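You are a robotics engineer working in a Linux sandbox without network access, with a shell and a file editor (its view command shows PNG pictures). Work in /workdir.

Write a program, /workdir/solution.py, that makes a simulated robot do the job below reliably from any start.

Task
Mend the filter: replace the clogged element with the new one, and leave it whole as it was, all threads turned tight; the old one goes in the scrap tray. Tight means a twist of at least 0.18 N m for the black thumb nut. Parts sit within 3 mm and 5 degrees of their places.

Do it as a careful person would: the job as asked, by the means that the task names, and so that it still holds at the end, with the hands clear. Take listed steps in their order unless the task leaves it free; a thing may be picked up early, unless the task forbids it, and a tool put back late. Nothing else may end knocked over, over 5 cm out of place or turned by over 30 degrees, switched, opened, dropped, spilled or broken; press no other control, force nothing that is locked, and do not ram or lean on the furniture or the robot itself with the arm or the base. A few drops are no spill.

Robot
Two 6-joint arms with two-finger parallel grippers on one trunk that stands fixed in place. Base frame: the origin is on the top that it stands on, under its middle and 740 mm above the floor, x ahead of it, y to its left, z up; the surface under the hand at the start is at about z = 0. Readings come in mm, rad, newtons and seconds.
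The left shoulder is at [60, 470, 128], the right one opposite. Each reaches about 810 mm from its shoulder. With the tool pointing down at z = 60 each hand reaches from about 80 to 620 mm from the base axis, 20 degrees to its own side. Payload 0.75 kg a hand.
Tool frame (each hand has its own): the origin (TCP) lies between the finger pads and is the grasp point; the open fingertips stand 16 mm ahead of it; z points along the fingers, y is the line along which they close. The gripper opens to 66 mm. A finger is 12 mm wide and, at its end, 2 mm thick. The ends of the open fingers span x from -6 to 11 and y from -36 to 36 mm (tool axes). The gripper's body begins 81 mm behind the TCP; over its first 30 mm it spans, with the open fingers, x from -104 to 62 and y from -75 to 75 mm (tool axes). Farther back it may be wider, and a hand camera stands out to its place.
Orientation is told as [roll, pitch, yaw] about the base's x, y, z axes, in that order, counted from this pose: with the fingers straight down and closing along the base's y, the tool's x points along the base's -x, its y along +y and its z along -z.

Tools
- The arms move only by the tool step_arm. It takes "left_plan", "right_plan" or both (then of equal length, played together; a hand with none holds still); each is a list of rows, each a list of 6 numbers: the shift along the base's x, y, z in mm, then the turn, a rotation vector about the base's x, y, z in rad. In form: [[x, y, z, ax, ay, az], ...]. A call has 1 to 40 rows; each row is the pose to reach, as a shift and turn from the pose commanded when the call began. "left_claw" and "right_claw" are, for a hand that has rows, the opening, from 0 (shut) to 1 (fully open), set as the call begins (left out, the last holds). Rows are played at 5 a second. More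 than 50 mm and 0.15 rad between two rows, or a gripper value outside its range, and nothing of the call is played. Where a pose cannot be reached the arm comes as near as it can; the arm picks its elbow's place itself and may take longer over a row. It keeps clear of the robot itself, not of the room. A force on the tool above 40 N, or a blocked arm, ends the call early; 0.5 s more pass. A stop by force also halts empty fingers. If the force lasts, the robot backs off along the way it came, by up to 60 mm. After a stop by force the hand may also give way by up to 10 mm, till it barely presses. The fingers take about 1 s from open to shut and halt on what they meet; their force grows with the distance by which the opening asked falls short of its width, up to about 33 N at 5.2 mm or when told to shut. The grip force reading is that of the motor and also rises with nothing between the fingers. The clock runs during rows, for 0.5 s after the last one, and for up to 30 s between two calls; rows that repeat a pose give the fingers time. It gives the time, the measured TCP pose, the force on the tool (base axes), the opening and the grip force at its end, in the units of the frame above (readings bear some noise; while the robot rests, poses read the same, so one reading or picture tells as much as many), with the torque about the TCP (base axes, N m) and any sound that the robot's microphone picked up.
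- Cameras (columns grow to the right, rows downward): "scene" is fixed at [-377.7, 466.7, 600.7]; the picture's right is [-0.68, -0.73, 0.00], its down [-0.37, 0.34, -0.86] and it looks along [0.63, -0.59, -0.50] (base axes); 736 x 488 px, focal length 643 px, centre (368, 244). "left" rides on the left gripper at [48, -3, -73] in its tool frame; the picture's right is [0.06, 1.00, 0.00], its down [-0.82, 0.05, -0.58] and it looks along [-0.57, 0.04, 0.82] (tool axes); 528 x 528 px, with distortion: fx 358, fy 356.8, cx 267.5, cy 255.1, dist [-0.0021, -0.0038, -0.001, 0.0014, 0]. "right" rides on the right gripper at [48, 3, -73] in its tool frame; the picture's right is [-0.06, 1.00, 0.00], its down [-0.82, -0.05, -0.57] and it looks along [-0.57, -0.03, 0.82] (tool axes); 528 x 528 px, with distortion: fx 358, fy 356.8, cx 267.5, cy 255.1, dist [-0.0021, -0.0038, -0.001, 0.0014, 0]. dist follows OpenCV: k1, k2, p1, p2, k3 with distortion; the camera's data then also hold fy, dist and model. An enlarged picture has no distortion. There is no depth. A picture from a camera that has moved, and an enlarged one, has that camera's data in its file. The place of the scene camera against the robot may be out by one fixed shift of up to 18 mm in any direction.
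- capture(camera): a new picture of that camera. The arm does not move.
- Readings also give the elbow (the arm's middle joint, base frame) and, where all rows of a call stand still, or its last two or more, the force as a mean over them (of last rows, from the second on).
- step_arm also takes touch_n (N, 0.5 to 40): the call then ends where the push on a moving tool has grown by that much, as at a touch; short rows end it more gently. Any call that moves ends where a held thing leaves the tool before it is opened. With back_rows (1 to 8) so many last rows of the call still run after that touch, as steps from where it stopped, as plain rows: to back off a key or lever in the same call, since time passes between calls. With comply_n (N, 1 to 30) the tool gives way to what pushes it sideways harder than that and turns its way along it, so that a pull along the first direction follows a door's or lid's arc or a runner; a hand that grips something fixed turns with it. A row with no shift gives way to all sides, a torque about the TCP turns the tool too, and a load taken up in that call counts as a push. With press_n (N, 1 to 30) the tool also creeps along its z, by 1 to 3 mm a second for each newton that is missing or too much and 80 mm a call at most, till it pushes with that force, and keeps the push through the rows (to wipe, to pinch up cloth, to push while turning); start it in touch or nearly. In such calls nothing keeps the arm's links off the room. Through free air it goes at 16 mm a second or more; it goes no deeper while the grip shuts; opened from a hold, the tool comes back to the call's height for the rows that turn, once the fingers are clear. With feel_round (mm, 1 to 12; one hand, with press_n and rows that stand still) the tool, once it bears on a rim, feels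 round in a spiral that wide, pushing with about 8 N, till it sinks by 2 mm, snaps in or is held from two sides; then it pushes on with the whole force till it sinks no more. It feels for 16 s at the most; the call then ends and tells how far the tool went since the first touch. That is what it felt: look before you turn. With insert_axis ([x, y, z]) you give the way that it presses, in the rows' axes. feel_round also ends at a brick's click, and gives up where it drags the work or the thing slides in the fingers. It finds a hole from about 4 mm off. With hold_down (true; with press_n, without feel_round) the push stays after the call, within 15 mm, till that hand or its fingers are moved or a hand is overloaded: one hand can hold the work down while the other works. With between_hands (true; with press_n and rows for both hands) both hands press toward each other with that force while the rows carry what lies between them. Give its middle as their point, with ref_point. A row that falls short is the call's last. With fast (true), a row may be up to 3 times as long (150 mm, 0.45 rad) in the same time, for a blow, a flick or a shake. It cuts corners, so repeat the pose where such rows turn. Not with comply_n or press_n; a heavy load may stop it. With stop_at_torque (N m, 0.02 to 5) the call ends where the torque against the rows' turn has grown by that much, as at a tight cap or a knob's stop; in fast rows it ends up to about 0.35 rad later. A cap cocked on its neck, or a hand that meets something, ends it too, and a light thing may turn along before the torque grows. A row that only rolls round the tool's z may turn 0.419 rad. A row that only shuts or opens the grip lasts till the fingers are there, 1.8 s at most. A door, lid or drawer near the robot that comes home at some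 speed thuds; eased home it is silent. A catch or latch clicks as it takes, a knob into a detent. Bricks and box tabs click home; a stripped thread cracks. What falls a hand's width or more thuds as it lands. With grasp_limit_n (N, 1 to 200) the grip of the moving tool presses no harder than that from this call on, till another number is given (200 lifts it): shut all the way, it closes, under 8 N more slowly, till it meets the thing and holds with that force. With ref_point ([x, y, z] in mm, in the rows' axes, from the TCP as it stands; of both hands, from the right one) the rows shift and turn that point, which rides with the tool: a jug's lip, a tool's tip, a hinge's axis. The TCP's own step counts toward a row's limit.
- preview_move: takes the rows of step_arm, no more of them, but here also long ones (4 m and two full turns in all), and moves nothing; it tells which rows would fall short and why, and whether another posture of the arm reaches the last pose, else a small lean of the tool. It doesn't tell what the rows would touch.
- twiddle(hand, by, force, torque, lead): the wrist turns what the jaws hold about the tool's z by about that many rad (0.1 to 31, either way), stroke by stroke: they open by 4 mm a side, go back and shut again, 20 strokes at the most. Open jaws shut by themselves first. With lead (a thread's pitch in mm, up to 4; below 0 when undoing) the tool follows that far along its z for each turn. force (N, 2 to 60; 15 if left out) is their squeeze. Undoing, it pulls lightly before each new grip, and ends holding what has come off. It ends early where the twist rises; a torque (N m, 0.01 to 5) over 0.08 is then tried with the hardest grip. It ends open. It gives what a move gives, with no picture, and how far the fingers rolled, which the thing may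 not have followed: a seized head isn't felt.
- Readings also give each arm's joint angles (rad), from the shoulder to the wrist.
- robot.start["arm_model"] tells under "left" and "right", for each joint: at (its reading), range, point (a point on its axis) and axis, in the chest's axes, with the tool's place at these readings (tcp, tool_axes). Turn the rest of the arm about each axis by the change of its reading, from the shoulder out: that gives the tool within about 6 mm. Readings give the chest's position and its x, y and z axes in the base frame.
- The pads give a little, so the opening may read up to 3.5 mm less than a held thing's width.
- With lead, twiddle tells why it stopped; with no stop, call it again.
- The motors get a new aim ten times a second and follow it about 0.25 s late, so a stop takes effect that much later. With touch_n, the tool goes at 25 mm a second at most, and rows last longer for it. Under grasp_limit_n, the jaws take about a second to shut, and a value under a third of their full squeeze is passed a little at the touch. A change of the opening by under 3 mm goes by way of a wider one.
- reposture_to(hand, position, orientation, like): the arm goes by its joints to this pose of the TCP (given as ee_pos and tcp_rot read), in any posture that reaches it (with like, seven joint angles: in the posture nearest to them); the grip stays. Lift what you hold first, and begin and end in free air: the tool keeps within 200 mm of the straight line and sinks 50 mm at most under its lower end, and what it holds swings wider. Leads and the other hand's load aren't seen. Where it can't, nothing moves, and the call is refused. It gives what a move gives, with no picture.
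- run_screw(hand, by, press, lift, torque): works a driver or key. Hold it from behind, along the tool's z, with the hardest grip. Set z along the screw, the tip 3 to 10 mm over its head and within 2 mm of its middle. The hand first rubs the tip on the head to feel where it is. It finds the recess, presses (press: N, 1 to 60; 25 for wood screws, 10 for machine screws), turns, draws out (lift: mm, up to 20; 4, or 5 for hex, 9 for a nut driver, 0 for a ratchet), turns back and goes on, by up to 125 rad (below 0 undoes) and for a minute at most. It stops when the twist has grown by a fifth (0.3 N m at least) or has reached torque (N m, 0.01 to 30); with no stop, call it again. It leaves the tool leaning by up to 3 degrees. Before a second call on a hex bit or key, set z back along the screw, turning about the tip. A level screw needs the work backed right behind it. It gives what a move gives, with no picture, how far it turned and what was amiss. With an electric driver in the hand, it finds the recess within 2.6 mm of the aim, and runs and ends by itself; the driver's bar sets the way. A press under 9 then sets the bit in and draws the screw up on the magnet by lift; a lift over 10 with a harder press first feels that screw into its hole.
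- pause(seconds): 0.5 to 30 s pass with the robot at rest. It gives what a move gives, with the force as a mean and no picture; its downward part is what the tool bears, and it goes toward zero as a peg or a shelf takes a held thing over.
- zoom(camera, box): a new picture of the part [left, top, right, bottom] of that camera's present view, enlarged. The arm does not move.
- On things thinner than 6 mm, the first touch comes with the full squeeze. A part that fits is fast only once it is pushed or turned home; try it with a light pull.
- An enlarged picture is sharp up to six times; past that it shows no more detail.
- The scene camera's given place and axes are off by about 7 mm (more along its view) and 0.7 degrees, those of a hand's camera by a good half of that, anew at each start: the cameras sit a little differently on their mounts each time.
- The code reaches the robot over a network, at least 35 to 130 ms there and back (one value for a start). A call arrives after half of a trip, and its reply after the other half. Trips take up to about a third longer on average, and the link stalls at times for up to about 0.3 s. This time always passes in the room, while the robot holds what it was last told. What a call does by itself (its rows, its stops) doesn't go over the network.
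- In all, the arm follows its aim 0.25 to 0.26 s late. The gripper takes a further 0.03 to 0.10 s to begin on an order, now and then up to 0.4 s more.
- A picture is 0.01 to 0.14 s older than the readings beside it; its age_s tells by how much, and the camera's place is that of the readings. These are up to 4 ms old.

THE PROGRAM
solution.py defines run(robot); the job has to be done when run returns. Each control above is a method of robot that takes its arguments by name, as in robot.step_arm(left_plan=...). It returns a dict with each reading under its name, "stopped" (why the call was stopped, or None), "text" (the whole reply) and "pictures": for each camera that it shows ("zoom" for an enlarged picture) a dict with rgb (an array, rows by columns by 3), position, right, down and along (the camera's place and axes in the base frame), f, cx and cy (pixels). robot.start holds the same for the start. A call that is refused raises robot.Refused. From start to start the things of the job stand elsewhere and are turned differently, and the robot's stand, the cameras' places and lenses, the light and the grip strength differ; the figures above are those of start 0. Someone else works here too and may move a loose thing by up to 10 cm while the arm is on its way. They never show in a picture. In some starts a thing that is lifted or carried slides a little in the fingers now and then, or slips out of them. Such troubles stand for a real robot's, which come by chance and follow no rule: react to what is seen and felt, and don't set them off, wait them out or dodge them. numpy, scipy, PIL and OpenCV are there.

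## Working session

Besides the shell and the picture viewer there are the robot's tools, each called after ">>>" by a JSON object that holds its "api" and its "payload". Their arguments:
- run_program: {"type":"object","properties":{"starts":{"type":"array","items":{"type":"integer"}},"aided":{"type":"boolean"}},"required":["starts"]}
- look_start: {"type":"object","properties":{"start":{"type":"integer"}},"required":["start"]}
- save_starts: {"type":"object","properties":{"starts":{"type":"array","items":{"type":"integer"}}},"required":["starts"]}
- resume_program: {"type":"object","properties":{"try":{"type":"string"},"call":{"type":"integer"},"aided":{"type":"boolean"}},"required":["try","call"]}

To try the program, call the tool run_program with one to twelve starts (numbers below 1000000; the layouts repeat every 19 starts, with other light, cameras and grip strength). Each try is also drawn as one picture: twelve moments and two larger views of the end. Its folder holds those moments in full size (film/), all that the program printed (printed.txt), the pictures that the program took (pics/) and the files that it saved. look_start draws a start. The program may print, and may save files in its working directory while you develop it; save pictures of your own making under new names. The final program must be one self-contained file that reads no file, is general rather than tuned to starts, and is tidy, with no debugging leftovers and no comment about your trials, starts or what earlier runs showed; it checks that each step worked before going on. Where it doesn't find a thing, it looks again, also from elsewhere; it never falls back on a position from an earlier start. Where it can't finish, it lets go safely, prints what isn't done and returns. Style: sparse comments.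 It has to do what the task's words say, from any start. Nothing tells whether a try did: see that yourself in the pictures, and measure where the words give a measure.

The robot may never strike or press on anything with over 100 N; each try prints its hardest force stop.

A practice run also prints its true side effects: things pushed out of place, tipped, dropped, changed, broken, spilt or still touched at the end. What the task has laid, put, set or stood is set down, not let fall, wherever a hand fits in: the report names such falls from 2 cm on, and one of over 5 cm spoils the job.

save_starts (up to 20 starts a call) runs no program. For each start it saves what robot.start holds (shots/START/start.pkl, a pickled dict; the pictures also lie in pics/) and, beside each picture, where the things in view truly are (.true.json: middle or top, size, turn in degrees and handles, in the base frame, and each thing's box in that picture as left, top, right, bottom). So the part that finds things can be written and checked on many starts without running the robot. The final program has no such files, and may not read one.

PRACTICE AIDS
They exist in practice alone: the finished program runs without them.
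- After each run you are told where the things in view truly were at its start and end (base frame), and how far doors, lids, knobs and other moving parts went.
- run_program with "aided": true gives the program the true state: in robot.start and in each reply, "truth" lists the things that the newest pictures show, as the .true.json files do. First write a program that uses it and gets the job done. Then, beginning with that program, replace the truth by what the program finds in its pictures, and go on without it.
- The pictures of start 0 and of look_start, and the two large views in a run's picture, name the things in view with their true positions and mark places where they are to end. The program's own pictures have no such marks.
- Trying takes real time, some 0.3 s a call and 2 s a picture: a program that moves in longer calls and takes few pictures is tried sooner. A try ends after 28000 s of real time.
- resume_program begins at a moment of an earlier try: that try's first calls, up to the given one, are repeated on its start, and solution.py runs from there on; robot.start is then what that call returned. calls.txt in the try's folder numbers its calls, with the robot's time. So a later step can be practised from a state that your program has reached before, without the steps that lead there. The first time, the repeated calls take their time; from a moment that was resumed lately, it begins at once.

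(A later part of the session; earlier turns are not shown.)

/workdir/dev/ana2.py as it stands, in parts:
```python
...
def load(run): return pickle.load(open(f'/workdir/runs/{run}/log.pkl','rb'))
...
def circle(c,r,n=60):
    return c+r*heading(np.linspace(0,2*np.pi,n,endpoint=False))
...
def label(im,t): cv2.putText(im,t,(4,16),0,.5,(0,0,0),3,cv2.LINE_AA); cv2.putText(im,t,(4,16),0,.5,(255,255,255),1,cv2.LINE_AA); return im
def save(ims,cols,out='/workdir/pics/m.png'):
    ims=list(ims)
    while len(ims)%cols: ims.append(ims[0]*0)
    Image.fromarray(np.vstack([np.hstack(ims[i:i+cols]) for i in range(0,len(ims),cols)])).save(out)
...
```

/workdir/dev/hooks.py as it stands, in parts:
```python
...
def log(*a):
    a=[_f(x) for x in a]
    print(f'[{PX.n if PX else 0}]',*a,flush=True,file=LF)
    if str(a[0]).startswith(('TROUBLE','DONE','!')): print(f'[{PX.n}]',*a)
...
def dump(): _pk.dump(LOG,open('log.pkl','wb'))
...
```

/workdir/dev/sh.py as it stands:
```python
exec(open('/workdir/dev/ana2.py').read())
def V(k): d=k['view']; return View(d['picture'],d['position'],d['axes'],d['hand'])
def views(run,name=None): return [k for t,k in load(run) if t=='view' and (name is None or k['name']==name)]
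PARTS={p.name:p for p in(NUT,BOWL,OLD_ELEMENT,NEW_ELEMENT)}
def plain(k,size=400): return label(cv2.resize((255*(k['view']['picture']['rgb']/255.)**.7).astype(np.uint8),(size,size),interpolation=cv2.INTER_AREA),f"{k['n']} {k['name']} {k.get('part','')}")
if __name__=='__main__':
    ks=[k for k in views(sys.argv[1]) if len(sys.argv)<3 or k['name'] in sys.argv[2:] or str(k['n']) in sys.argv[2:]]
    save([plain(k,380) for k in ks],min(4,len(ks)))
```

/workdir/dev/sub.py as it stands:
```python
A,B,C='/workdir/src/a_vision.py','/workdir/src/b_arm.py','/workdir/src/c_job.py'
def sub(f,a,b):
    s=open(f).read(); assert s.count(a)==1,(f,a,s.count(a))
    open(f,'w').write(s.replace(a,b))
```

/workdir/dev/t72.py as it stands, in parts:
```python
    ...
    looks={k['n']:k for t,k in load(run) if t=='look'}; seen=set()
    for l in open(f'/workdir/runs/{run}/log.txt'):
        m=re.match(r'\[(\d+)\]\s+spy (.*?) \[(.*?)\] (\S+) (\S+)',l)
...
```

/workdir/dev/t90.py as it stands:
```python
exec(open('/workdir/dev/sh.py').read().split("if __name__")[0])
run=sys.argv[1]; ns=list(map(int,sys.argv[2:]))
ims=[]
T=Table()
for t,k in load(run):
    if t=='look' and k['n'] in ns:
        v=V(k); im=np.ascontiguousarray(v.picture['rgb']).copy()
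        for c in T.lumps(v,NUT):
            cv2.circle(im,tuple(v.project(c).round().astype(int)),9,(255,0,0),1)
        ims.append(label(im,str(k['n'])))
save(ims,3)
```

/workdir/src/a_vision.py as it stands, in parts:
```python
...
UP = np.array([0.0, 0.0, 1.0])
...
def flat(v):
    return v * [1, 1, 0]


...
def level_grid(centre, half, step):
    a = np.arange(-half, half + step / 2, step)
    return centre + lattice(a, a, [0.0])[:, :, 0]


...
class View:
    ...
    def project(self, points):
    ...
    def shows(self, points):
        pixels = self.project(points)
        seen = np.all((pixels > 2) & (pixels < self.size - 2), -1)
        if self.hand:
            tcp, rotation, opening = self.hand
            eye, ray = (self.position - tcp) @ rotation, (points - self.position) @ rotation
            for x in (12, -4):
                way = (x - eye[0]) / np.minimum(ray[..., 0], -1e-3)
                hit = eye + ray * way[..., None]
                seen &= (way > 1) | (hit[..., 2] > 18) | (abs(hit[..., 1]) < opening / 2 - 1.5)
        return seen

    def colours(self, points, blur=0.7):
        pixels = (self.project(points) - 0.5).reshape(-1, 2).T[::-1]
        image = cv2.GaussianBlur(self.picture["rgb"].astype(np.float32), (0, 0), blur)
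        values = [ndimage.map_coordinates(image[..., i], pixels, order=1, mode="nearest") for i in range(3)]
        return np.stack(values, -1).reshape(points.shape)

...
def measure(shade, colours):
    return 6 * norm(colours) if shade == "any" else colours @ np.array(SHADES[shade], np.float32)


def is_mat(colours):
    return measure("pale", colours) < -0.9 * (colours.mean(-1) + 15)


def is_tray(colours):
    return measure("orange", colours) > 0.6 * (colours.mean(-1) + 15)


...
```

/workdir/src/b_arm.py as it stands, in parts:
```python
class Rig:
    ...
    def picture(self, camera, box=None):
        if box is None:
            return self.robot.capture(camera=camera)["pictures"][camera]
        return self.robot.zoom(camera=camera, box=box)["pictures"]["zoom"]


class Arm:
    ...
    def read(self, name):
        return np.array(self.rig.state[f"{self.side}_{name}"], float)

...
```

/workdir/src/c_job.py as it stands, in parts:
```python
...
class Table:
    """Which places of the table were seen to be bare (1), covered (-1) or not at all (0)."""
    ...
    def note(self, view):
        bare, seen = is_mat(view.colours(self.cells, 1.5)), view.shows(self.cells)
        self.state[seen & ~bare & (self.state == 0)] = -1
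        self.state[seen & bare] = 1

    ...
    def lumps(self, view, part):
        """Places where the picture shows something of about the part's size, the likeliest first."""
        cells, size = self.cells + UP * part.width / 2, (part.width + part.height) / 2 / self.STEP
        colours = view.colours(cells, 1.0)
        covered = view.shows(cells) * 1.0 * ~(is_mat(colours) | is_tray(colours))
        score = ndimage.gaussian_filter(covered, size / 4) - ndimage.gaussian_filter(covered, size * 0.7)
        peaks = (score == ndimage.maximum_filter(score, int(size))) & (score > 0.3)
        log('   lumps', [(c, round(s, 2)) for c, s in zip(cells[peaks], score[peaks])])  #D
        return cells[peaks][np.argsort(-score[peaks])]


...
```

View /workdir/pics/m.png

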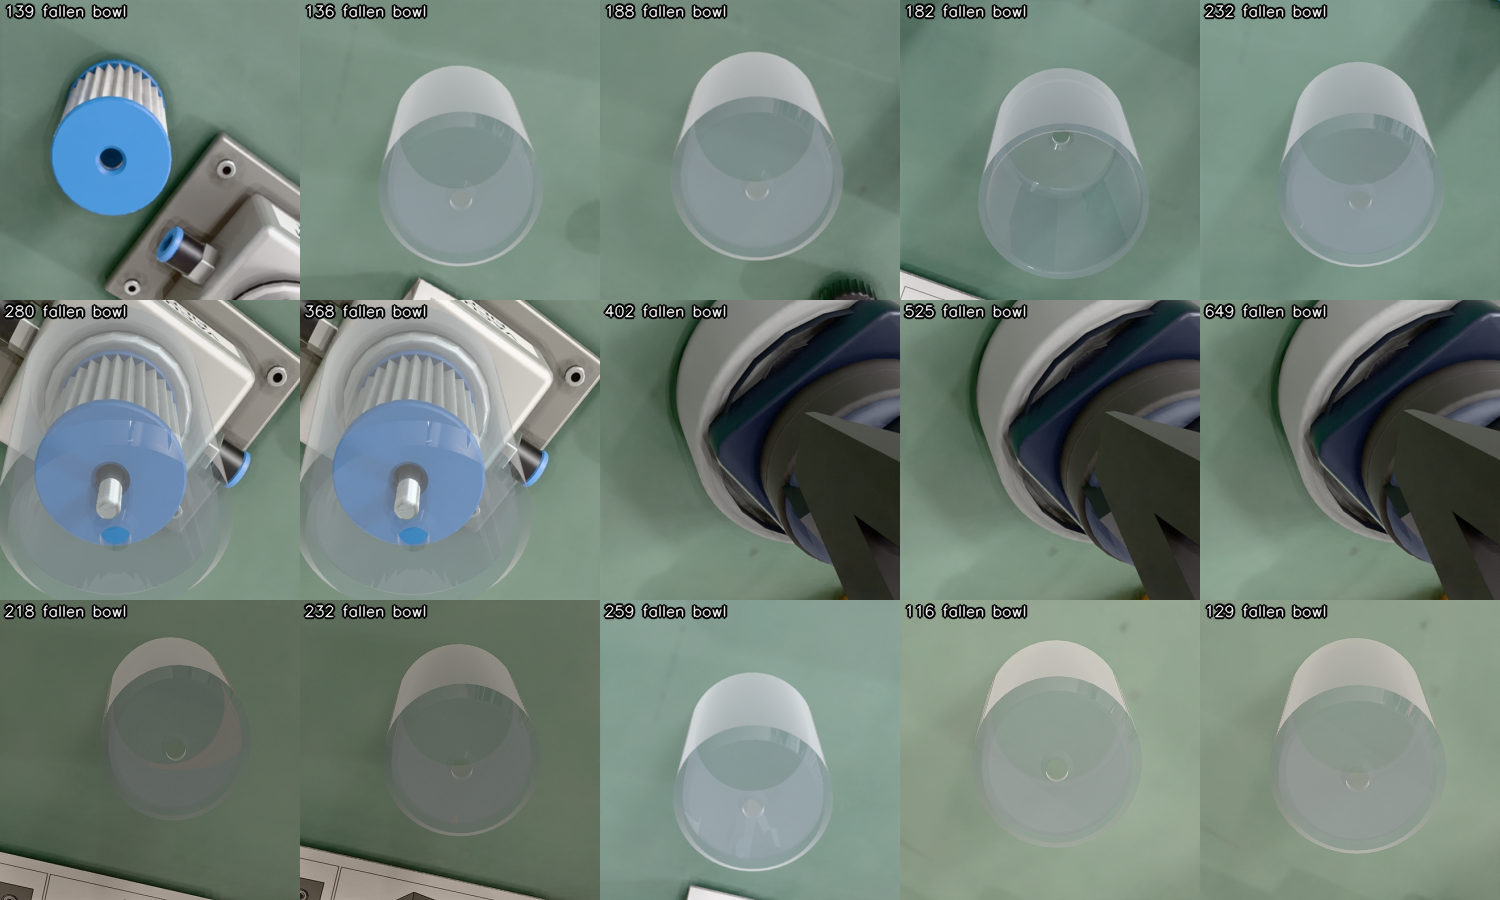

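```bash
cd /workdir && sed -i '1a exec(open("/workdir/src/b_arm.py").read()); exec(open("/workdir/src/c_job.py").read())' dev/t90.py && python3 dev/t90.py 053_start56968 290 301 386 451 519 488 >/dev/null && echo ok
```

```text
ok
```

View /workdir/pics/m.png

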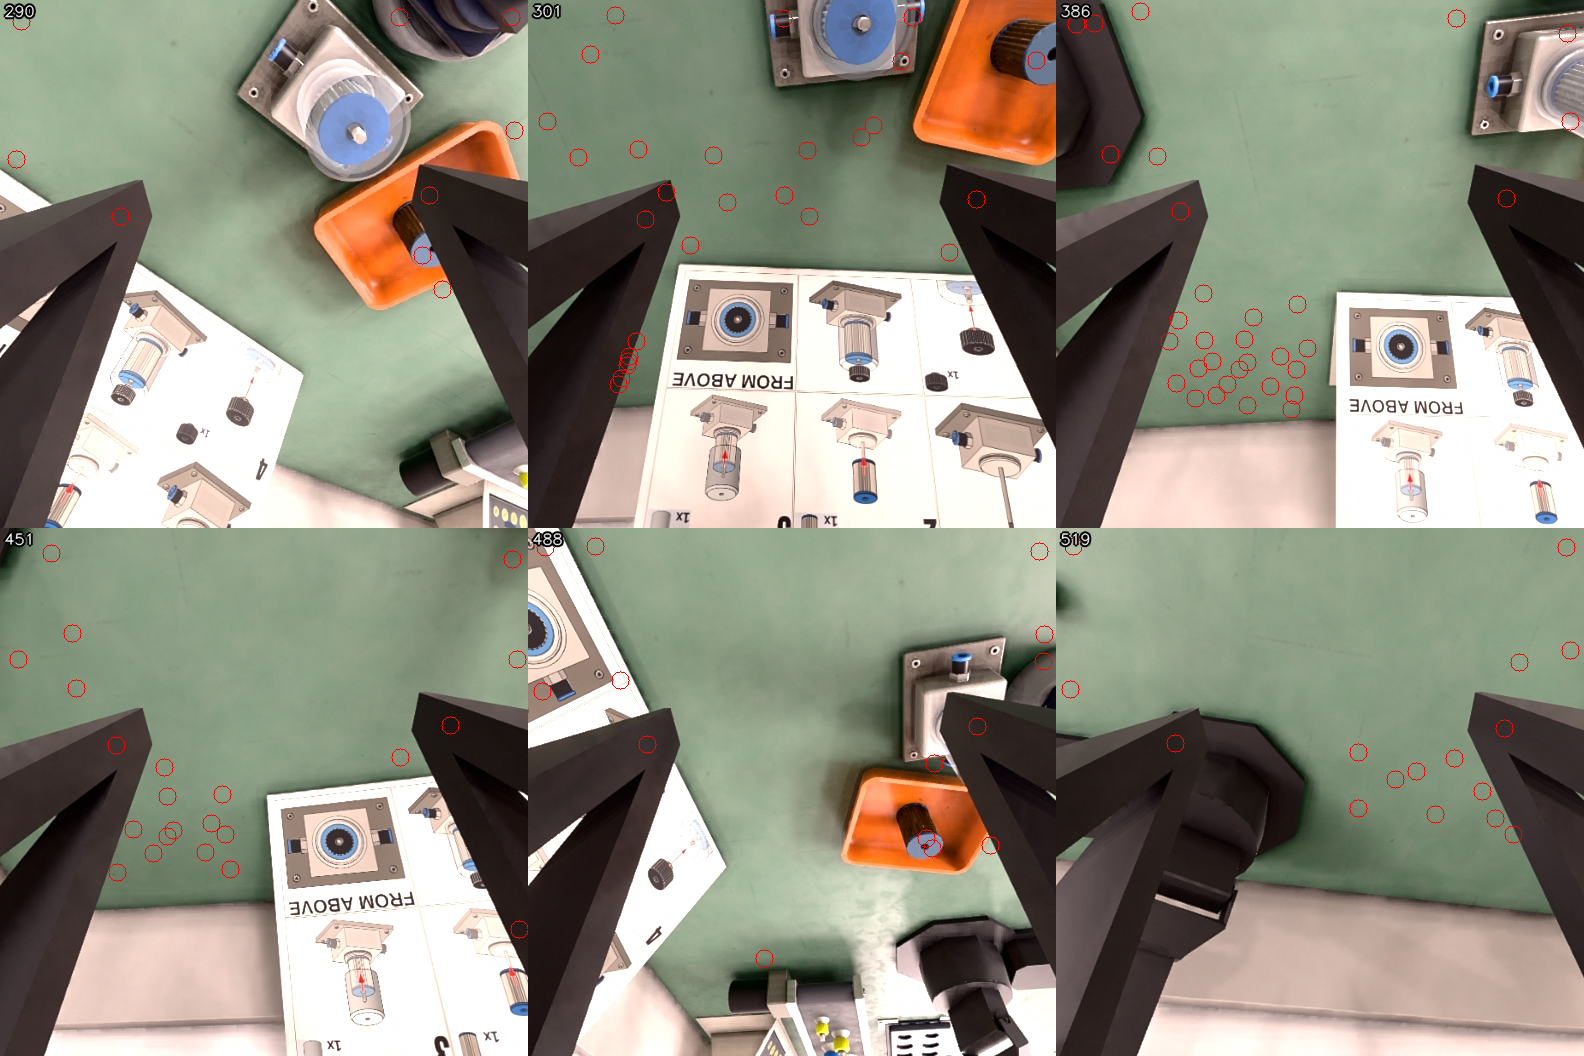

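```bash
cd /workdir && cat > dev/t91.py <<'E'
exec(open('/workdir/dev/sh.py').read().split("if __name__")[0])
exec(open("/workdir/src/b_arm.py").read()); exec(open("/workdir/src/c_job.py").read())
run=sys.argv[1]; ns=list(map(int,sys.argv[2:]))
ims=[]
T=Table()
for t,k in load(run):
    if t=='look' and k['n'] in ns:
        v=V(k); im=np.ascontiguousarray(v.picture['rgb']).copy()
        c=cv2.GaussianBlur(im.astype(np.float32),(0,0),1.0)
        r=-measure('pale',c)/(c.mean(-1)+15)
        print(k['n'],v.hand[2],np.percentile(r[20:160,20:200],[5,50,95]),c[100,100],c[300,260])
        cells=T.cells+UP*14.5
        col=v.colours(cells,1.0); cov=v.shows(cells)&~(is_mat(col)|is_tray(col))
        for p in v.project(cells[cov]).round().astype(int): cv2.circle(im,tuple(p),1,(255,0,0),-1)
        ims.append(label(im,str(k['n'])))
        ims.append(np.repeat((np.clip(r/2,0,1)*255).astype(np.uint8)[...,None],3,2))
save(ims,4)
E
python3 dev/t91.py 053_start56968 301 386 
```

```text
301 65.9 [0.77 0.87 0.97] [119.56 136.79 113.86] [127.51 107.5   95.82]
386 65.9 [-0.83  0.8   1.15] [136.75 157.13 130.25] [138.93 159.57 133.04]
```

View /workdir/pics/m.png

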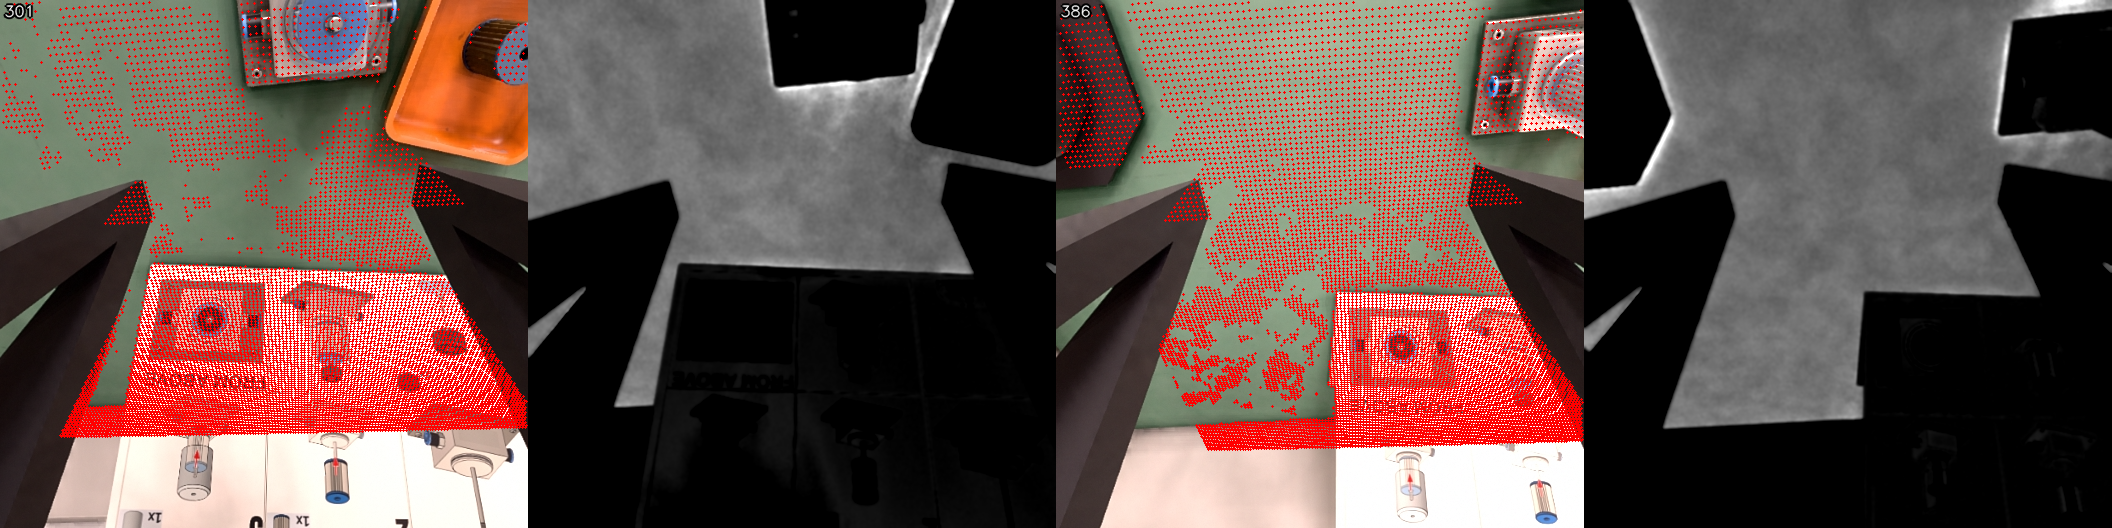

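```bash
cd /workdir && cat > dev/t92.py <<'E'
exec(open('/workdir/dev/sh.py').read().split("if __name__")[0])
import glob,os
out={}
for d in sorted(glob.glob('/workdir/runs/0[45][0-9]_start*')):
    run=os.path.basename(d)
    if run[:3] not in('046','047','048','049','050','051') or not os.path.exists(d+'/log.pkl'): continue
    L=load(run); keepers=[]
    for side in('right','left'):
        ks=[k for t,k in L if t=='look' and k['side']==side and k['view']['picture']['f']<400 and not k['load']]
        lv=[]; 
        for k in ks[:8]:
            c=cv2.GaussianBlur(k['view']['picture']['rgb'].astype(np.float32),(0,0),1.5)[::4,::4]
            r=-measure('pale',c)/(c.mean(-1)+15)
            m=r[r>.45]; lv.append([*np.percentile(m,[3,50,97]),np.median(r[c.min(-1)>170]) if (c.min(-1)>170).sum()>200 else np.nan])
        lv=np.array(lv); print(run,side,len(ks),lv[:,0].min().round(2),lv[:,1].min().round(2),lv[:,1].max().round(2),'white',np.nanmedian(lv[:,3]).round(2),end=' | ')
        keepers+=ks[:12]
    mt=[k['mount'] for t,k in L if t=='mount']
    print(np.round(mt[-1],1))
    pickle.dump(keepers,open(f'/tmp/looks_{run}.pkl','wb'))
E
python3 dev/t92.py 2>/dev/null
```

```text
046_start212 right 11 0.71 1.02 1.12 white -0.13 | 046_start212 left 4 0.65 1.08 1.11 white -0.02 | [ 2.5  6.8 -6.7]
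046_start213 right 11 0.75 1.41 1.68 white -0.08 | 046_start213 left 4 0.76 1.05 1.05 white -0.14 | [-2.1 -3.9  1.5]
046_start214 right 11 0.76 1.53 1.68 white -0.05 | 046_start214 left 4 0.86 1.13 1.17 white -0.1 | [-0.5 -3.1  6.3]
046_start215 right 11 0.65 1.09 1.2 white -0.0 | 046_start215 left 4 0.73 1.0 1.01 white -0.13 | [ 5.4  2.2 -4.3]
046_start216 right 15 0.64 1.12 1.28 white -0.05 | 046_start216 left 4 0.67 0.86 0.89 white -0.09 | [ 4.  -3.3 -0.7]
046_start217 right 12 0.59 1.17 1.3 white -0.07 | 046_start217 left 4 0.87 1.14 1.19 white -0.11 | [-2.3  0.6  4.5]
046_start218 right 11 0.77 1.29 1.39 white -0.09 | 046_start218 left 4 0.68 0.99 0.99 white -0.14 | [2.8 1.9 0.3]
046_start3019 right 11 0.57 1.11 1.19 white 0.0 | 046_start3019 left 4 0.57 1.21 1.25 white 0.0 | [2.5 0.2 1. ]
046_start4120 right 11 0.53 1.04 1.09 white 0.04 | 046_start4120 left 4 0.72 0.98 1.01 white 0.01 | [ 4.3 -3.1  2.1]
046_start5221 right 11 0.53 1.1 1.14 white 0.07 | 046_start5221 left 4 0.77 1.02 1.04 white 0.02 | [ 2.9  1.2 -0.5]
046_start6322 right 11 0.67 1.26 1.34 white 0.02 | 046_start6322 left 4 0.63 1.01 1.05 white 0.0 | [3.7 0.5 0.1]
046_start7423 right 16 0.55 1.28 1.54 white -0.0 | 046_start7423 left 4 0.85 1.19 1.2 white 0.07 | [-1.3  2.8  3.8]
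047_start10726 right 14 0.64 0.96 1.13 white -0.06 | 047_start10726 left 4 0.71 1.03 1.06 white 0.05 | [ 4.3  1.6 -4.6]
047_start11827 right 11 0.52 1.53 1.73 white 0.01 | 047_start11827 left 4 0.64 1.18 1.21 white 0.0 | [-1.6  1.   5.4]
047_start12928 right 11 0.51 1.25 1.37 white 0.06 | 047_start12928 left 4 0.54 1.35 1.38 white 0.03 | [-3.3  2.3  2.1]
047_start14029 right 8 0.57 1.48 1.66 white 0.03 | 047_start14029 left 2 0.79 1.15 1.18 white 0.02 | [-0.3 -1.1  2.8]
047_start15130 right 11 0.62 1.34 1.48 white 0.04 | 047_start15130 left 4 0.68 1.17 1.18 white 0.01 | [ 4.5 -3.4 -9.4]
047_start16231 right 8 0.57 0.98 1.04 white -0.1 | 047_start16231 left 2 0.6 0.77 0.78 white -0.2 | [ 2.2  0.3 -2. ]
047_start17332 right 11 0.74 1.45 1.71 white -0.06 | 047_start17332 left 4 0.77 1.07 1.07 white -0.12 | [ 2.  -0.2 -7.6]
047_start18433 right 12 0.61 1.09 1.19 white -0.02 | 047_start18433 left 4 0.69 0.9 0.91 white -0.14 | [-1.  -1.1 -2.7]
047_start19534 right 11 0.57 1.09 1.19 white -0.05 | 047_start19534 left 4 0.8 1.03 1.03 white -0.02 | [-1.8  3.9 -2.3]
047_start216 right 11 0.63 1.12 1.28 white -0.05 | 047_start216 left 4 0.67 0.86 0.89 white -0.09 | [ 4.3 -3.2 -0.5]
047_start8524 right 14 0.56 1.04 1.15 white -0.05 | 047_start8524 left 4 0.83 1.12 1.16 white 0.04 | [-1.3  0.1 -1.1]
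047_start9625 right 11 0.6 1.03 1.14 white -0.02 | 047_start9625 left 4 0.84 1.04 1.06 white 0.0 | [ 6.  -1.4 -4.8]
048_start14029 right 11 0.56 1.46 1.64 white 0.03 | 048_start14029 left 4 0.7 1.17 1.19 white 0.02 | [-0.4 -0.9  2.7]
048_start16231 right 13 0.57 0.98 1.04 white -0.1 | 048_start16231 left 4 0.6 0.77 0.78 white -0.19 | [ 2.6  0.5 -1.8]
048_start20635 right 11 0.6 1.18 1.28 white -0.01 | 048_start20635 left 4 0.61 1.07 1.09 white -0.0 | [ 0.5 -2.7  0.3]
048_start21736 right 11 0.48 1.37 1.55 white 0.04 | 048_start21736 left 4 0.63 1.18 1.23 white 0.02 | [ 3.1 -4.3 -2.8]
048_start22837 right 11 0.58 1.05 1.21 white -0.05 | 048_start22837 left 4 0.74 1.08 1.1 white -0.01 | [-1.7 -1.  -3.6]
048_start23938 right 11 0.62 1.18 1.28 white -0.07 | 048_start23938 left 4 0.76 1.01 1.05 white -0.09 | [-0.9 -0.3  2.9]
048_start25039 right 11 0.55 1.18 1.31 white -0.0 | 048_start25039 left 4 0.75 1.33 1.37 white 0.06 | [ 4.2 -0.3 -0.4]
048_start26140 right 11 0.6 1.13 1.21 white -0.06 | 048_start26140 left 4 0.86 1.15 1.16 white 0.01 | [-1.2 -0.8  7.5]
048_start27241 right 11 0.67 1.27 1.32 white -0.02 | 048_start27241 left 4 0.73 1.0 1.03 white -0.07 | [ 0.3 -2.6  1.2]
048_start28342 right 13 0.65 0.99 1.22 white -0.2 | 048_start28342 left 4 0.85 1.05 1.06 white -0.02 | [ 4.2 -3.7 -4.9]
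048_start29443 right 11 0.54 1.01 1.14 white -0.09 | 048_start29443 left 4 0.75 0.95 0.99 white -0.11 | [-2.6  0.8 -1.1]
048_start30544 right 11 0.63 1.01 1.13 white -0.12 | 048_start30544 left 4 0.73 0.98 0.98 white -0.13 | [ 6.6  1.  -6.6]
049_start31645 right 11 0.72 1.11 1.2 white -0.13 | 049_start31645 left 4 0.7 0.94 0.98 white -0.1 | [  4.1   2.1 -10.2]
049_start32746 right 12 0.51 1.28 1.32 white -0.01 | 049_start32746 left 4 0.63 1.09 1.1 white nan | [1.1 0.1 5.2]
049_start33847 right 11 0.66 1.08 1.19 white -0.06 | 049_start33847 left 4 0.76 1.0 1.05 white -0.15 | [ 0.3 -5.5  8. ]
049_start34948 right 11 0.57 1.09 1.31 white -0.3 | 049_start34948 left 4 0.61 1.26 1.28 white 0.07 | [-3.1 -3.1  8.3]
049_start36049 right 11 0.64 1.12 1.2 white -0.06 | 049_start36049 left 4 0.68 0.96 0.99 white -0.12 | [-4.6 -2.8  4.2]
049_start37150 right 11 0.63 0.93 0.99 white -0.19 | 049_start37150 left 4 0.7 0.87 0.89 white -0.1 | [-4.   1.2 -3.2]
049_start38251 right 11 0.53 1.56 1.86 white -0.02 | 049_start38251 left 4 0.64 1.2 1.2 white 0.0 | [ 2.5  0.6 -5. ]
049_start39352 right 11 0.76 0.96 1.03 white -0.09 | 049_start39352 left 4 0.64 0.89 0.9 white -0.16 | [ 2.  -0.7  5. ]
049_start40453 right 11 0.56 1.08 1.19 white -0.06 | 049_start40453 left 4 0.74 0.99 1.03 white -0.09 | [ 5.4  6.3 -2. ]
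049_start41554 right 12 0.63 1.21 1.33 white -0.06 | 049_start41554 left 4 0.57 1.09 1.12 white -0.02 | [ 3.2 -2.3 -4.2]
049_start42655 right 11 0.55 1.35 1.69 white 0.06 | 049_start42655 left 4 0.76 1.07 1.1 white -0.07 | [-2.9 -0.2  3. ]
049_start43756 right 12 0.62 1.02 1.14 white -0.11 | 049_start43756 left 4 0.73 1.07 1.1 white -0.04 | [-3.4  2.2  2.6]
050_start44857 right 11 0.74 1.17 1.29 white -0.14 | 050_start44857 left 4 0.78 1.08 1.12 white -0.11 | [-4.4  1.6  4.8]
050_start45958 right 11 0.56 1.07 1.21 white -0.07 | 050_start45958 left 4 0.73 1.04 1.09 white -0.06 | [-0.2 -1.4  2.9]
050_start47059 right 11 0.53 1.22 1.3 white 0.03 | 050_start47059 left 4 0.82 1.07 1.08 white -0.06 | [-4.7 -2.   2.8]
050_start48160 right 11 0.59 1.2 1.31 white 0.03 | 050_start48160 left 4 0.63 1.02 1.05 white 0.03 | [0.4 0.  1.8]
050_start49261 right 11 0.51 1.18 1.4 white 0.04 | 050_start49261 left 4 0.83 1.12 1.14 white 0.06 | [  8.9  -0.9 -13.7]
050_start50362 right 11 0.55 0.99 1.08 white -0.05 | 050_start50362 left 4 0.73 0.99 1.01 white 0.02 | [ 3.  -1.8 -4.4]
050_start51463 right 14 0.66 1.0 1.09 white -0.08 | 050_start51463 left 4 0.74 0.91 0.92 white -0.11 | [-4.4 -1.5  2.2]
050_start52564 right 11 0.58 1.05 1.2 white -0.01 | 050_start52564 left 4 0.72 1.0 1.04 white 0.01 | [-1.2  4.1  2.3]
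050_start53665 right 11 0.79 1.17 1.24 white -0.12 | 050_start53665 left 4 0.59 0.76 0.77 white -0.3 | [ 3.3  1.6 -5.7]
050_start54766 right 12 0.61 1.1 1.22 white -0.08 | 050_start54766 left 4 0.81 1.05 1.09 white -0.12 | [ 6.2 -5.5 -3.5]
050_start55867 right 11 0.62 1.05 1.15 white -0.11 | 050_start55867 left 4 0.73 0.97 1.0 white -0.02 | [-0.6 -1.6  2.2]
050_start56968 right 14 0.56 0.78 1.2 white -0.15 | 050_start56968 left 4 0.69 0.88 0.89 white -0.17 | [-5.7 -3.9  7.6]
051_start56968 right 13 0.55 0.79 1.18 white -0.18 | 051_start56968 left 4 0.69 0.88 0.9 white -0.19 | [-5.7 -3.8  7.6]
051_start58069 right 18 0.77 1.36 1.49 white nan | 051_start58069 left 4 0.8 1.09 1.13 white -0.07 | [-1.8 -3.2 -2.2]
051_start59170 right 11 0.64 1.12 1.28 white -0.08 | 051_start59170 left 4 0.76 0.94 0.95 white -0.07 | [-6.   5.   2.9]
051_start60271 right 11 0.68 0.91 0.99 white -0.14 | 051_start60271 left 4 0.65 0.85 0.86 white -0.16 | [ 6.6 -1.7 -9.8]
051_start61372 right 12 0.54 1.21 1.31 white -0.01 | 051_start61372 left 4 0.81 1.17 1.18 white 0.06 | [-0.   3.   0.8]
051_start62473 right 19 0.56 1.2 1.3 white -0.07 | 051_start62473 left 4 0.71 1.13 1.15 white -0.1 | [ 3.8 -2.3 -0.5]
051_start63574 right 12 0.46 1.09 1.55 white 0.11 | 051_start63574 left 4 0.7 1.03 1.06 white -0.05 | [-6.4 -1.2  9.2]
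051_start64675 right 11 0.55 1.09 1.21 white 0.14 | 051_start64675 left 4 0.64 1.07 1.1 white 0.04 | [-6.4 -1.4 -2.5]
051_start65776 right 14 0.61 1.15 1.3 white -0.07 | 051_start65776 left 4 0.59 1.24 1.27 white 0.05 | [-0.1 -1.1 -1. ]
051_start66877 right 12 0.57 0.99 1.09 white -0.12 | 051_start66877 left 4 0.74 1.03 1.09 white 0.0 | [-1.5  1.5  3. ]
051_start67978 right 11 0.48 1.29 1.36 white 0.08 | 051_start67978 left 4 0.82 1.21 1.24 white 0.04 | [-2.4  3.  -3.1]
051_start69079 right 11 0.5 1.27 1.34 white 0.06 | 051_start69079 left 4 0.59 1.09 1.13 white 0.04 | [ 2.4  3.9 -9.3]
```

```bash
cd /workdir && cat > dev/t93.py <<'E'
exec(open('/workdir/dev/sh.py').read().split("if __name__")[0])
import glob
ims=[]
for f in ['051_start56968','050_start49261','049_start38251','051_start63574']:
    ks=pickle.load(open(f'/tmp/looks_{f}.pkl','rb'))
    for k in (ks[1],ks[-1]):
        v=V(k); im=np.ascontiguousarray(v.picture['rgb']).copy()
        p,r,o=v.hand
        print((v.position-p)@r,o)
        g=level_grid(flat(p),500,5).reshape(-1,3); g=g[v.shows(g)]
        for u in v.project(g).round().astype(int): cv2.circle(im,tuple(u),1,(255,0,0),-1)
        for q in ([8,33,16],[8,-33,16],[0,33,16],[0,-33,16]):
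            cv2.circle(im,tuple(v.project(p+r@np.array(q,float)).round().astype(int)),3,(255,255,0),-1)
        ims.append(cv2.resize(label(im,f),(400,400),interpolation=cv2.INTER_AREA))
save(ims,4)
E
python3 dev/t93.py
```

```text
[ 41.79  -0.6  -65.38] 66.0
[ 44.96  -5.09 -70.44] 65.5
[ 53.76   1.73 -81.1 ] 66.1
[ 45.96  -5.56 -73.91] 65.8
[ 49.83   3.38 -77.71] 66.0
[ 52.21  -6.54 -76.86] 66.0
[ 40.92   1.46 -63.97] 66.1
[ 45.43  -3.34 -65.58] 65.7
```

View /workdir/pics/m.png

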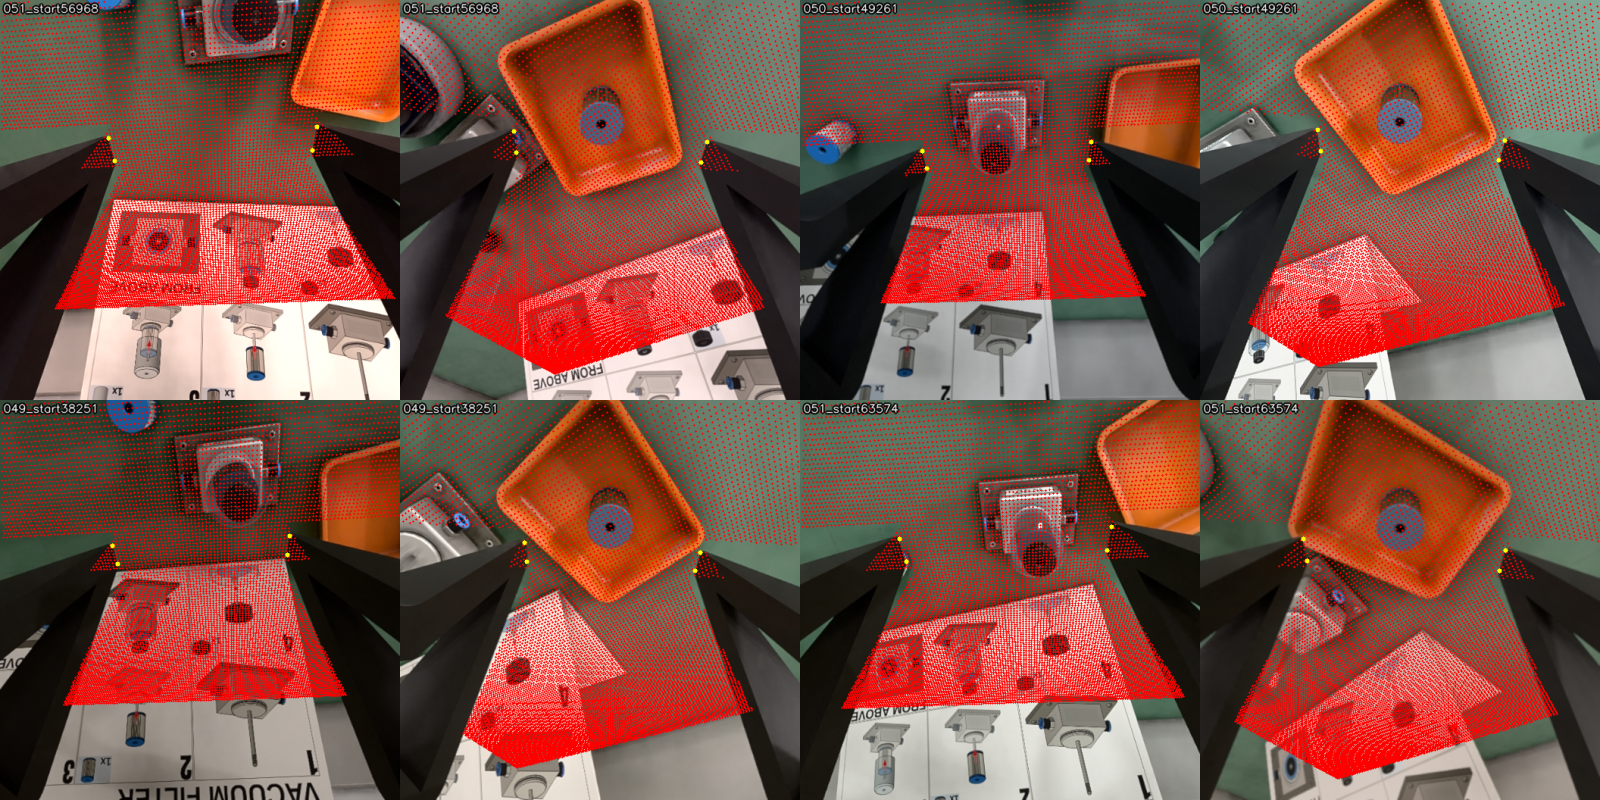

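```bash
cd /workdir && for f in runs/*/log.txt; do c=$(grep -c lumps $f); [ $c -gt 0 ] && echo -n "$(basename $(dirname $f)):$c "; done; echo; grep -h "make out" runs/04[4-9]*/log.txt runs/05[01]*/log.txt | head -30 | cut -c1-150
```

```text
031_start64:12 034_start64:107 035_start64:8 036_start64:4 038_start64:5 039_start65:6 041_start65:7 042_start65:13 043_start65:3 044_start200:14 045_start200:27 051_start58069:2 051_start62473:3 051_start65776:2 053_start56968:54 
[261] !  make out bowl [198.9 -55.7 31.6] [-10.0 0.4 -0.6] 0.30 0.27 T[204 -10  92] tilt 10 yaw -90.0
[264] !  make out bowl [235.0 -5.1 35.7] [9.3 -3.8 -0.5] 0.26 0.14 T[204 -10  92] tilt 10 yaw -90.0
[269] !  make out bowl [198.6 -2.5 35.0] [-10.0 0.6 -0.8] 0.19 0.13 T[204 -10  92] tilt 10 yaw -90.0
[272] !  make out bowl [252.4 -22.8 30.2] [-7.8 6.3 -0.4] 0.02  T[204 -10  92] tilt 10 yaw -90.0
[275] !  make out bowl [400.9 -173.3 15.4] [-1.1 9.9 0.1] 0.06 0.06 T[204 -10  92] tilt 10 yaw -90.0
[280] !  make out bowl [238.3 -8.3 62.6] [0.1 0.2 -10.0] 0.23 0.19 T[204 -10  92] tilt 10 yaw -90.0
[283] !  make out bowl [210.7 -47.9 33.8] [0.2 -10.0 -0.4] 0.21 0.20 T[204 -10  92] tilt 10 yaw -90.0
[286] !  make out bowl [404.9 -129.6 28.2] [-9.9 -1.3 0.4] 0.07  T[204 -10  92] tilt 10 yaw -90.0
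[291] !  make out bowl [199.8 -57.8 29.3] [-10.0 0.4 0.1] 0.24 0.22 T[204 -10  92] tilt 10 yaw -90.0
[295] !  make out bowl [25.1 -6.9 16.0] [10.0 -0.2 -0.5] 0.30 0.19 T[204 -10  92] tilt 10 yaw -90.0
[299] !  make out bowl [410.1 -347.8 38.9] [0.4 -10.0 0.2] 0.23 0.14 T[204 -10  92] tilt 10 yaw -90.0
[304] !  make out bowl [395.6 -82.3 37.3] [-9.9 -1.4 -0.3] 0.08 0.04 T[204 -10  92] tilt 10 yaw -90.0
[307] !  make out bowl [408.7 -290.7 31.9] [0.9 -10.0 0.2] 0.09 0.07 T[204 -10  92] tilt 10 yaw -90.0
[312] !  make out bowl [416.2 -216.4 23.8] [-9.9 -0.9 0.5] 0.07  T[204 -10  92] tilt 10 yaw -90.0
[317] !  make out bowl   T[204 -10  92] tilt 10 yaw -90.0
[349] !  make out bowl [199.0 -55.8 31.4] [-10.0 0.4 -0.6] 0.31 0.28 T[204 -10  92] tilt 10 yaw -90.0
[352] !  make out bowl [243.8 -4.6 16.1] [10.0 -0.9 0.0] 0.21 0.09 T[204 -10  92] tilt 10 yaw -90.0
[357] !  make out bowl [199.9 -4.0 36.5] [-10.0 0.4 -0.4] 0.17 0.15 T[204 -10  92] tilt 10 yaw -90.0
[360] !  make out bowl [246.9 14.5 23.0] [6.1 -7.9 -0.0] 0.04 0.02 T[204 -10  92] tilt 10 yaw -90.0
[363] !  make out bowl [404.8 -166.8 36.7] [-9.9 -1.5 0.0] 0.06 0.06 T[204 -10  92] tilt 10 yaw -90.0
[368] !  make out bowl [238.2 -7.8 62.9] [0.1 -0.1 -10.0] 0.22 0.18 T[204 -10  92] tilt 10 yaw -90.0
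[371] !  make out bowl [198.7 -54.1 35.8] [-10.0 0.4 -0.2] 0.23 0.15 T[204 -10  92] tilt 10 yaw -90.0
[374] !  make out bowl [395.7 -138.9 50.5] [-9.6 -1.0 -2.5] 0.28  T[204 -10  92] tilt 10 yaw -90.0
[379] !  make out bowl [199.3 -58.4 29.6] [-10.0 0.4 -0.0] 0.24 0.21 T[204 -10  92] tilt 10 yaw -90.0
[383] !  make out bowl [24.4 -7.9 18.0] [10.0 -0.2 -0.4] 0.32 0.28 T[204 -10  92] tilt 10 yaw -90.0
[387] !  make out bowl [411.0 -347.8 37.7] [0.4 -10.0 0.2] 0.22 0.13 T[204 -10  92] tilt 10 yaw -90.0
[392] !  make out bowl [385.3 -80.6 36.7] [-1.1 9.9 0.0] 0.08 0.06 T[204 -10  92] tilt 10 yaw -90.0
[395] !  make out bowl [407.5 -290.2 33.3] [-1.1 9.9 0.0] 0.07 0.06 T[204 -10  92] tilt 10 yaw -90.0
[400] !  make out bowl [416.7 -217.2 22.6] [-10.0 -0.9 0.3] 0.07 0.02 T[204 -10  92] tilt 10 yaw -90.0
[405] !  make out bowl   T[204 -10  92] tilt 10 yaw -90.0
```

```bash
cd /workdir && python3 - <<'E'
exec(open('/workdir/dev/sub.py').read())
sub(A, '''            for x in (12, -4):
                way = (x - eye[0]) / np.minimum(ray[..., 0], -1e-3)
                hit = eye + ray * way[..., None]
                seen &= (way > 1) | (hit[..., 2] > 18) | (abs(hit[..., 1]) < opening / 2 - 1.5)
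        return seen
''', '''            way = np.maximum((12 - eye[0]) / np.minimum(ray[..., 0], -1e-3),
                             (opening / 2 - 1.5 - eye[1] * np.sign(ray[..., 1])) / np.maximum(abs(ray[..., 1]), 1e-3))
            hit = eye + ray * way[..., None]
            seen &= (way > 1) | (hit[..., 2] > 18) | (hit[..., 0] < -4)
        return seen
''')
sub(A, '''def is_mat(colours):
    return measure("pale", colours) < -0.9 * (colours.mean(-1) + 15)
''', '''def greenness(colours):
    return -measure("pale", colours) / (colours.mean(-1) + 15)


def is_mat(colours, view):
    """Judges by the usual green of the picture, for each camera has its own cast."""
    green = greenness(view.picture["rgb"][::4, ::4].astype(np.float32))
    return greenness(colours) > 0.72 * np.median(np.append(green[green > 0.45], 1.0))
''')
sub(C, 'is_mat(view.colours(self.cells, 1.5))', 'is_mat(view.colours(self.cells, 1.5), view)')
sub(C, '~(is_mat(colours) | is_tray(colours))', '~(is_mat(colours, view) | is_tray(colours))')
E
cat > dev/t94.py <<'E'
exec(open('/workdir/dev/sh.py').read().split("if __name__")[0])
exec(open("/workdir/src/b_arm.py").read()); exec(open("/workdir/src/c_job.py").read())
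def log(*a): pass
import re
ims=[]; T=Table()
for run in '035_start64 036_start64 038_start64 043_start65 051_start58069 051_start62473 051_start65776 053_start56968'.split():
    txt=open(f'/workdir/runs/{run}/log.txt').read().split('\n')
    ns=[int(l[1:l.index(']')]) for l in txt if 'lumps' in l][:9 if '053' in run else 2]
    if '053' in run: ns=ns[1:2]+ns[3:4]+ns[8:9]
    for t,k in load(run):
        if t=='look' and k['n'] in ns:
            nxt=[l for l in txt if 'make out' in l and int(l[1:l.index(']')])>=k['n']]
            if not nxt: continue
            part=[p for n,p in PARTS.items() if 'make out '+n in nxt[0]][0]
            v=V(k); im=np.ascontiguousarray(v.picture['rgb']).copy()
            c=cv2.GaussianBlur(im.astype(np.float32),(0,0),1.0)
            im[~is_mat(c,v)]=im[~is_mat(c,v)]*.6+[100,0,100]
            for i,c in enumerate(T.lumps(v,part)):
                u=tuple(v.project(c).round().astype(int)); cv2.circle(im,u,9,(255,255,0),2); cv2.putText(im,str(i),(u[0]+10,u[1]),0,.6,(255,255,0),2)
            ims.append(label(cv2.resize(im,(330,330),interpolation=cv2.INTER_AREA),f"{run} {k['n']} {part.name}"))
save(ims,5)
E
python3 dev/t94.py
```

```text
(no output)
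```

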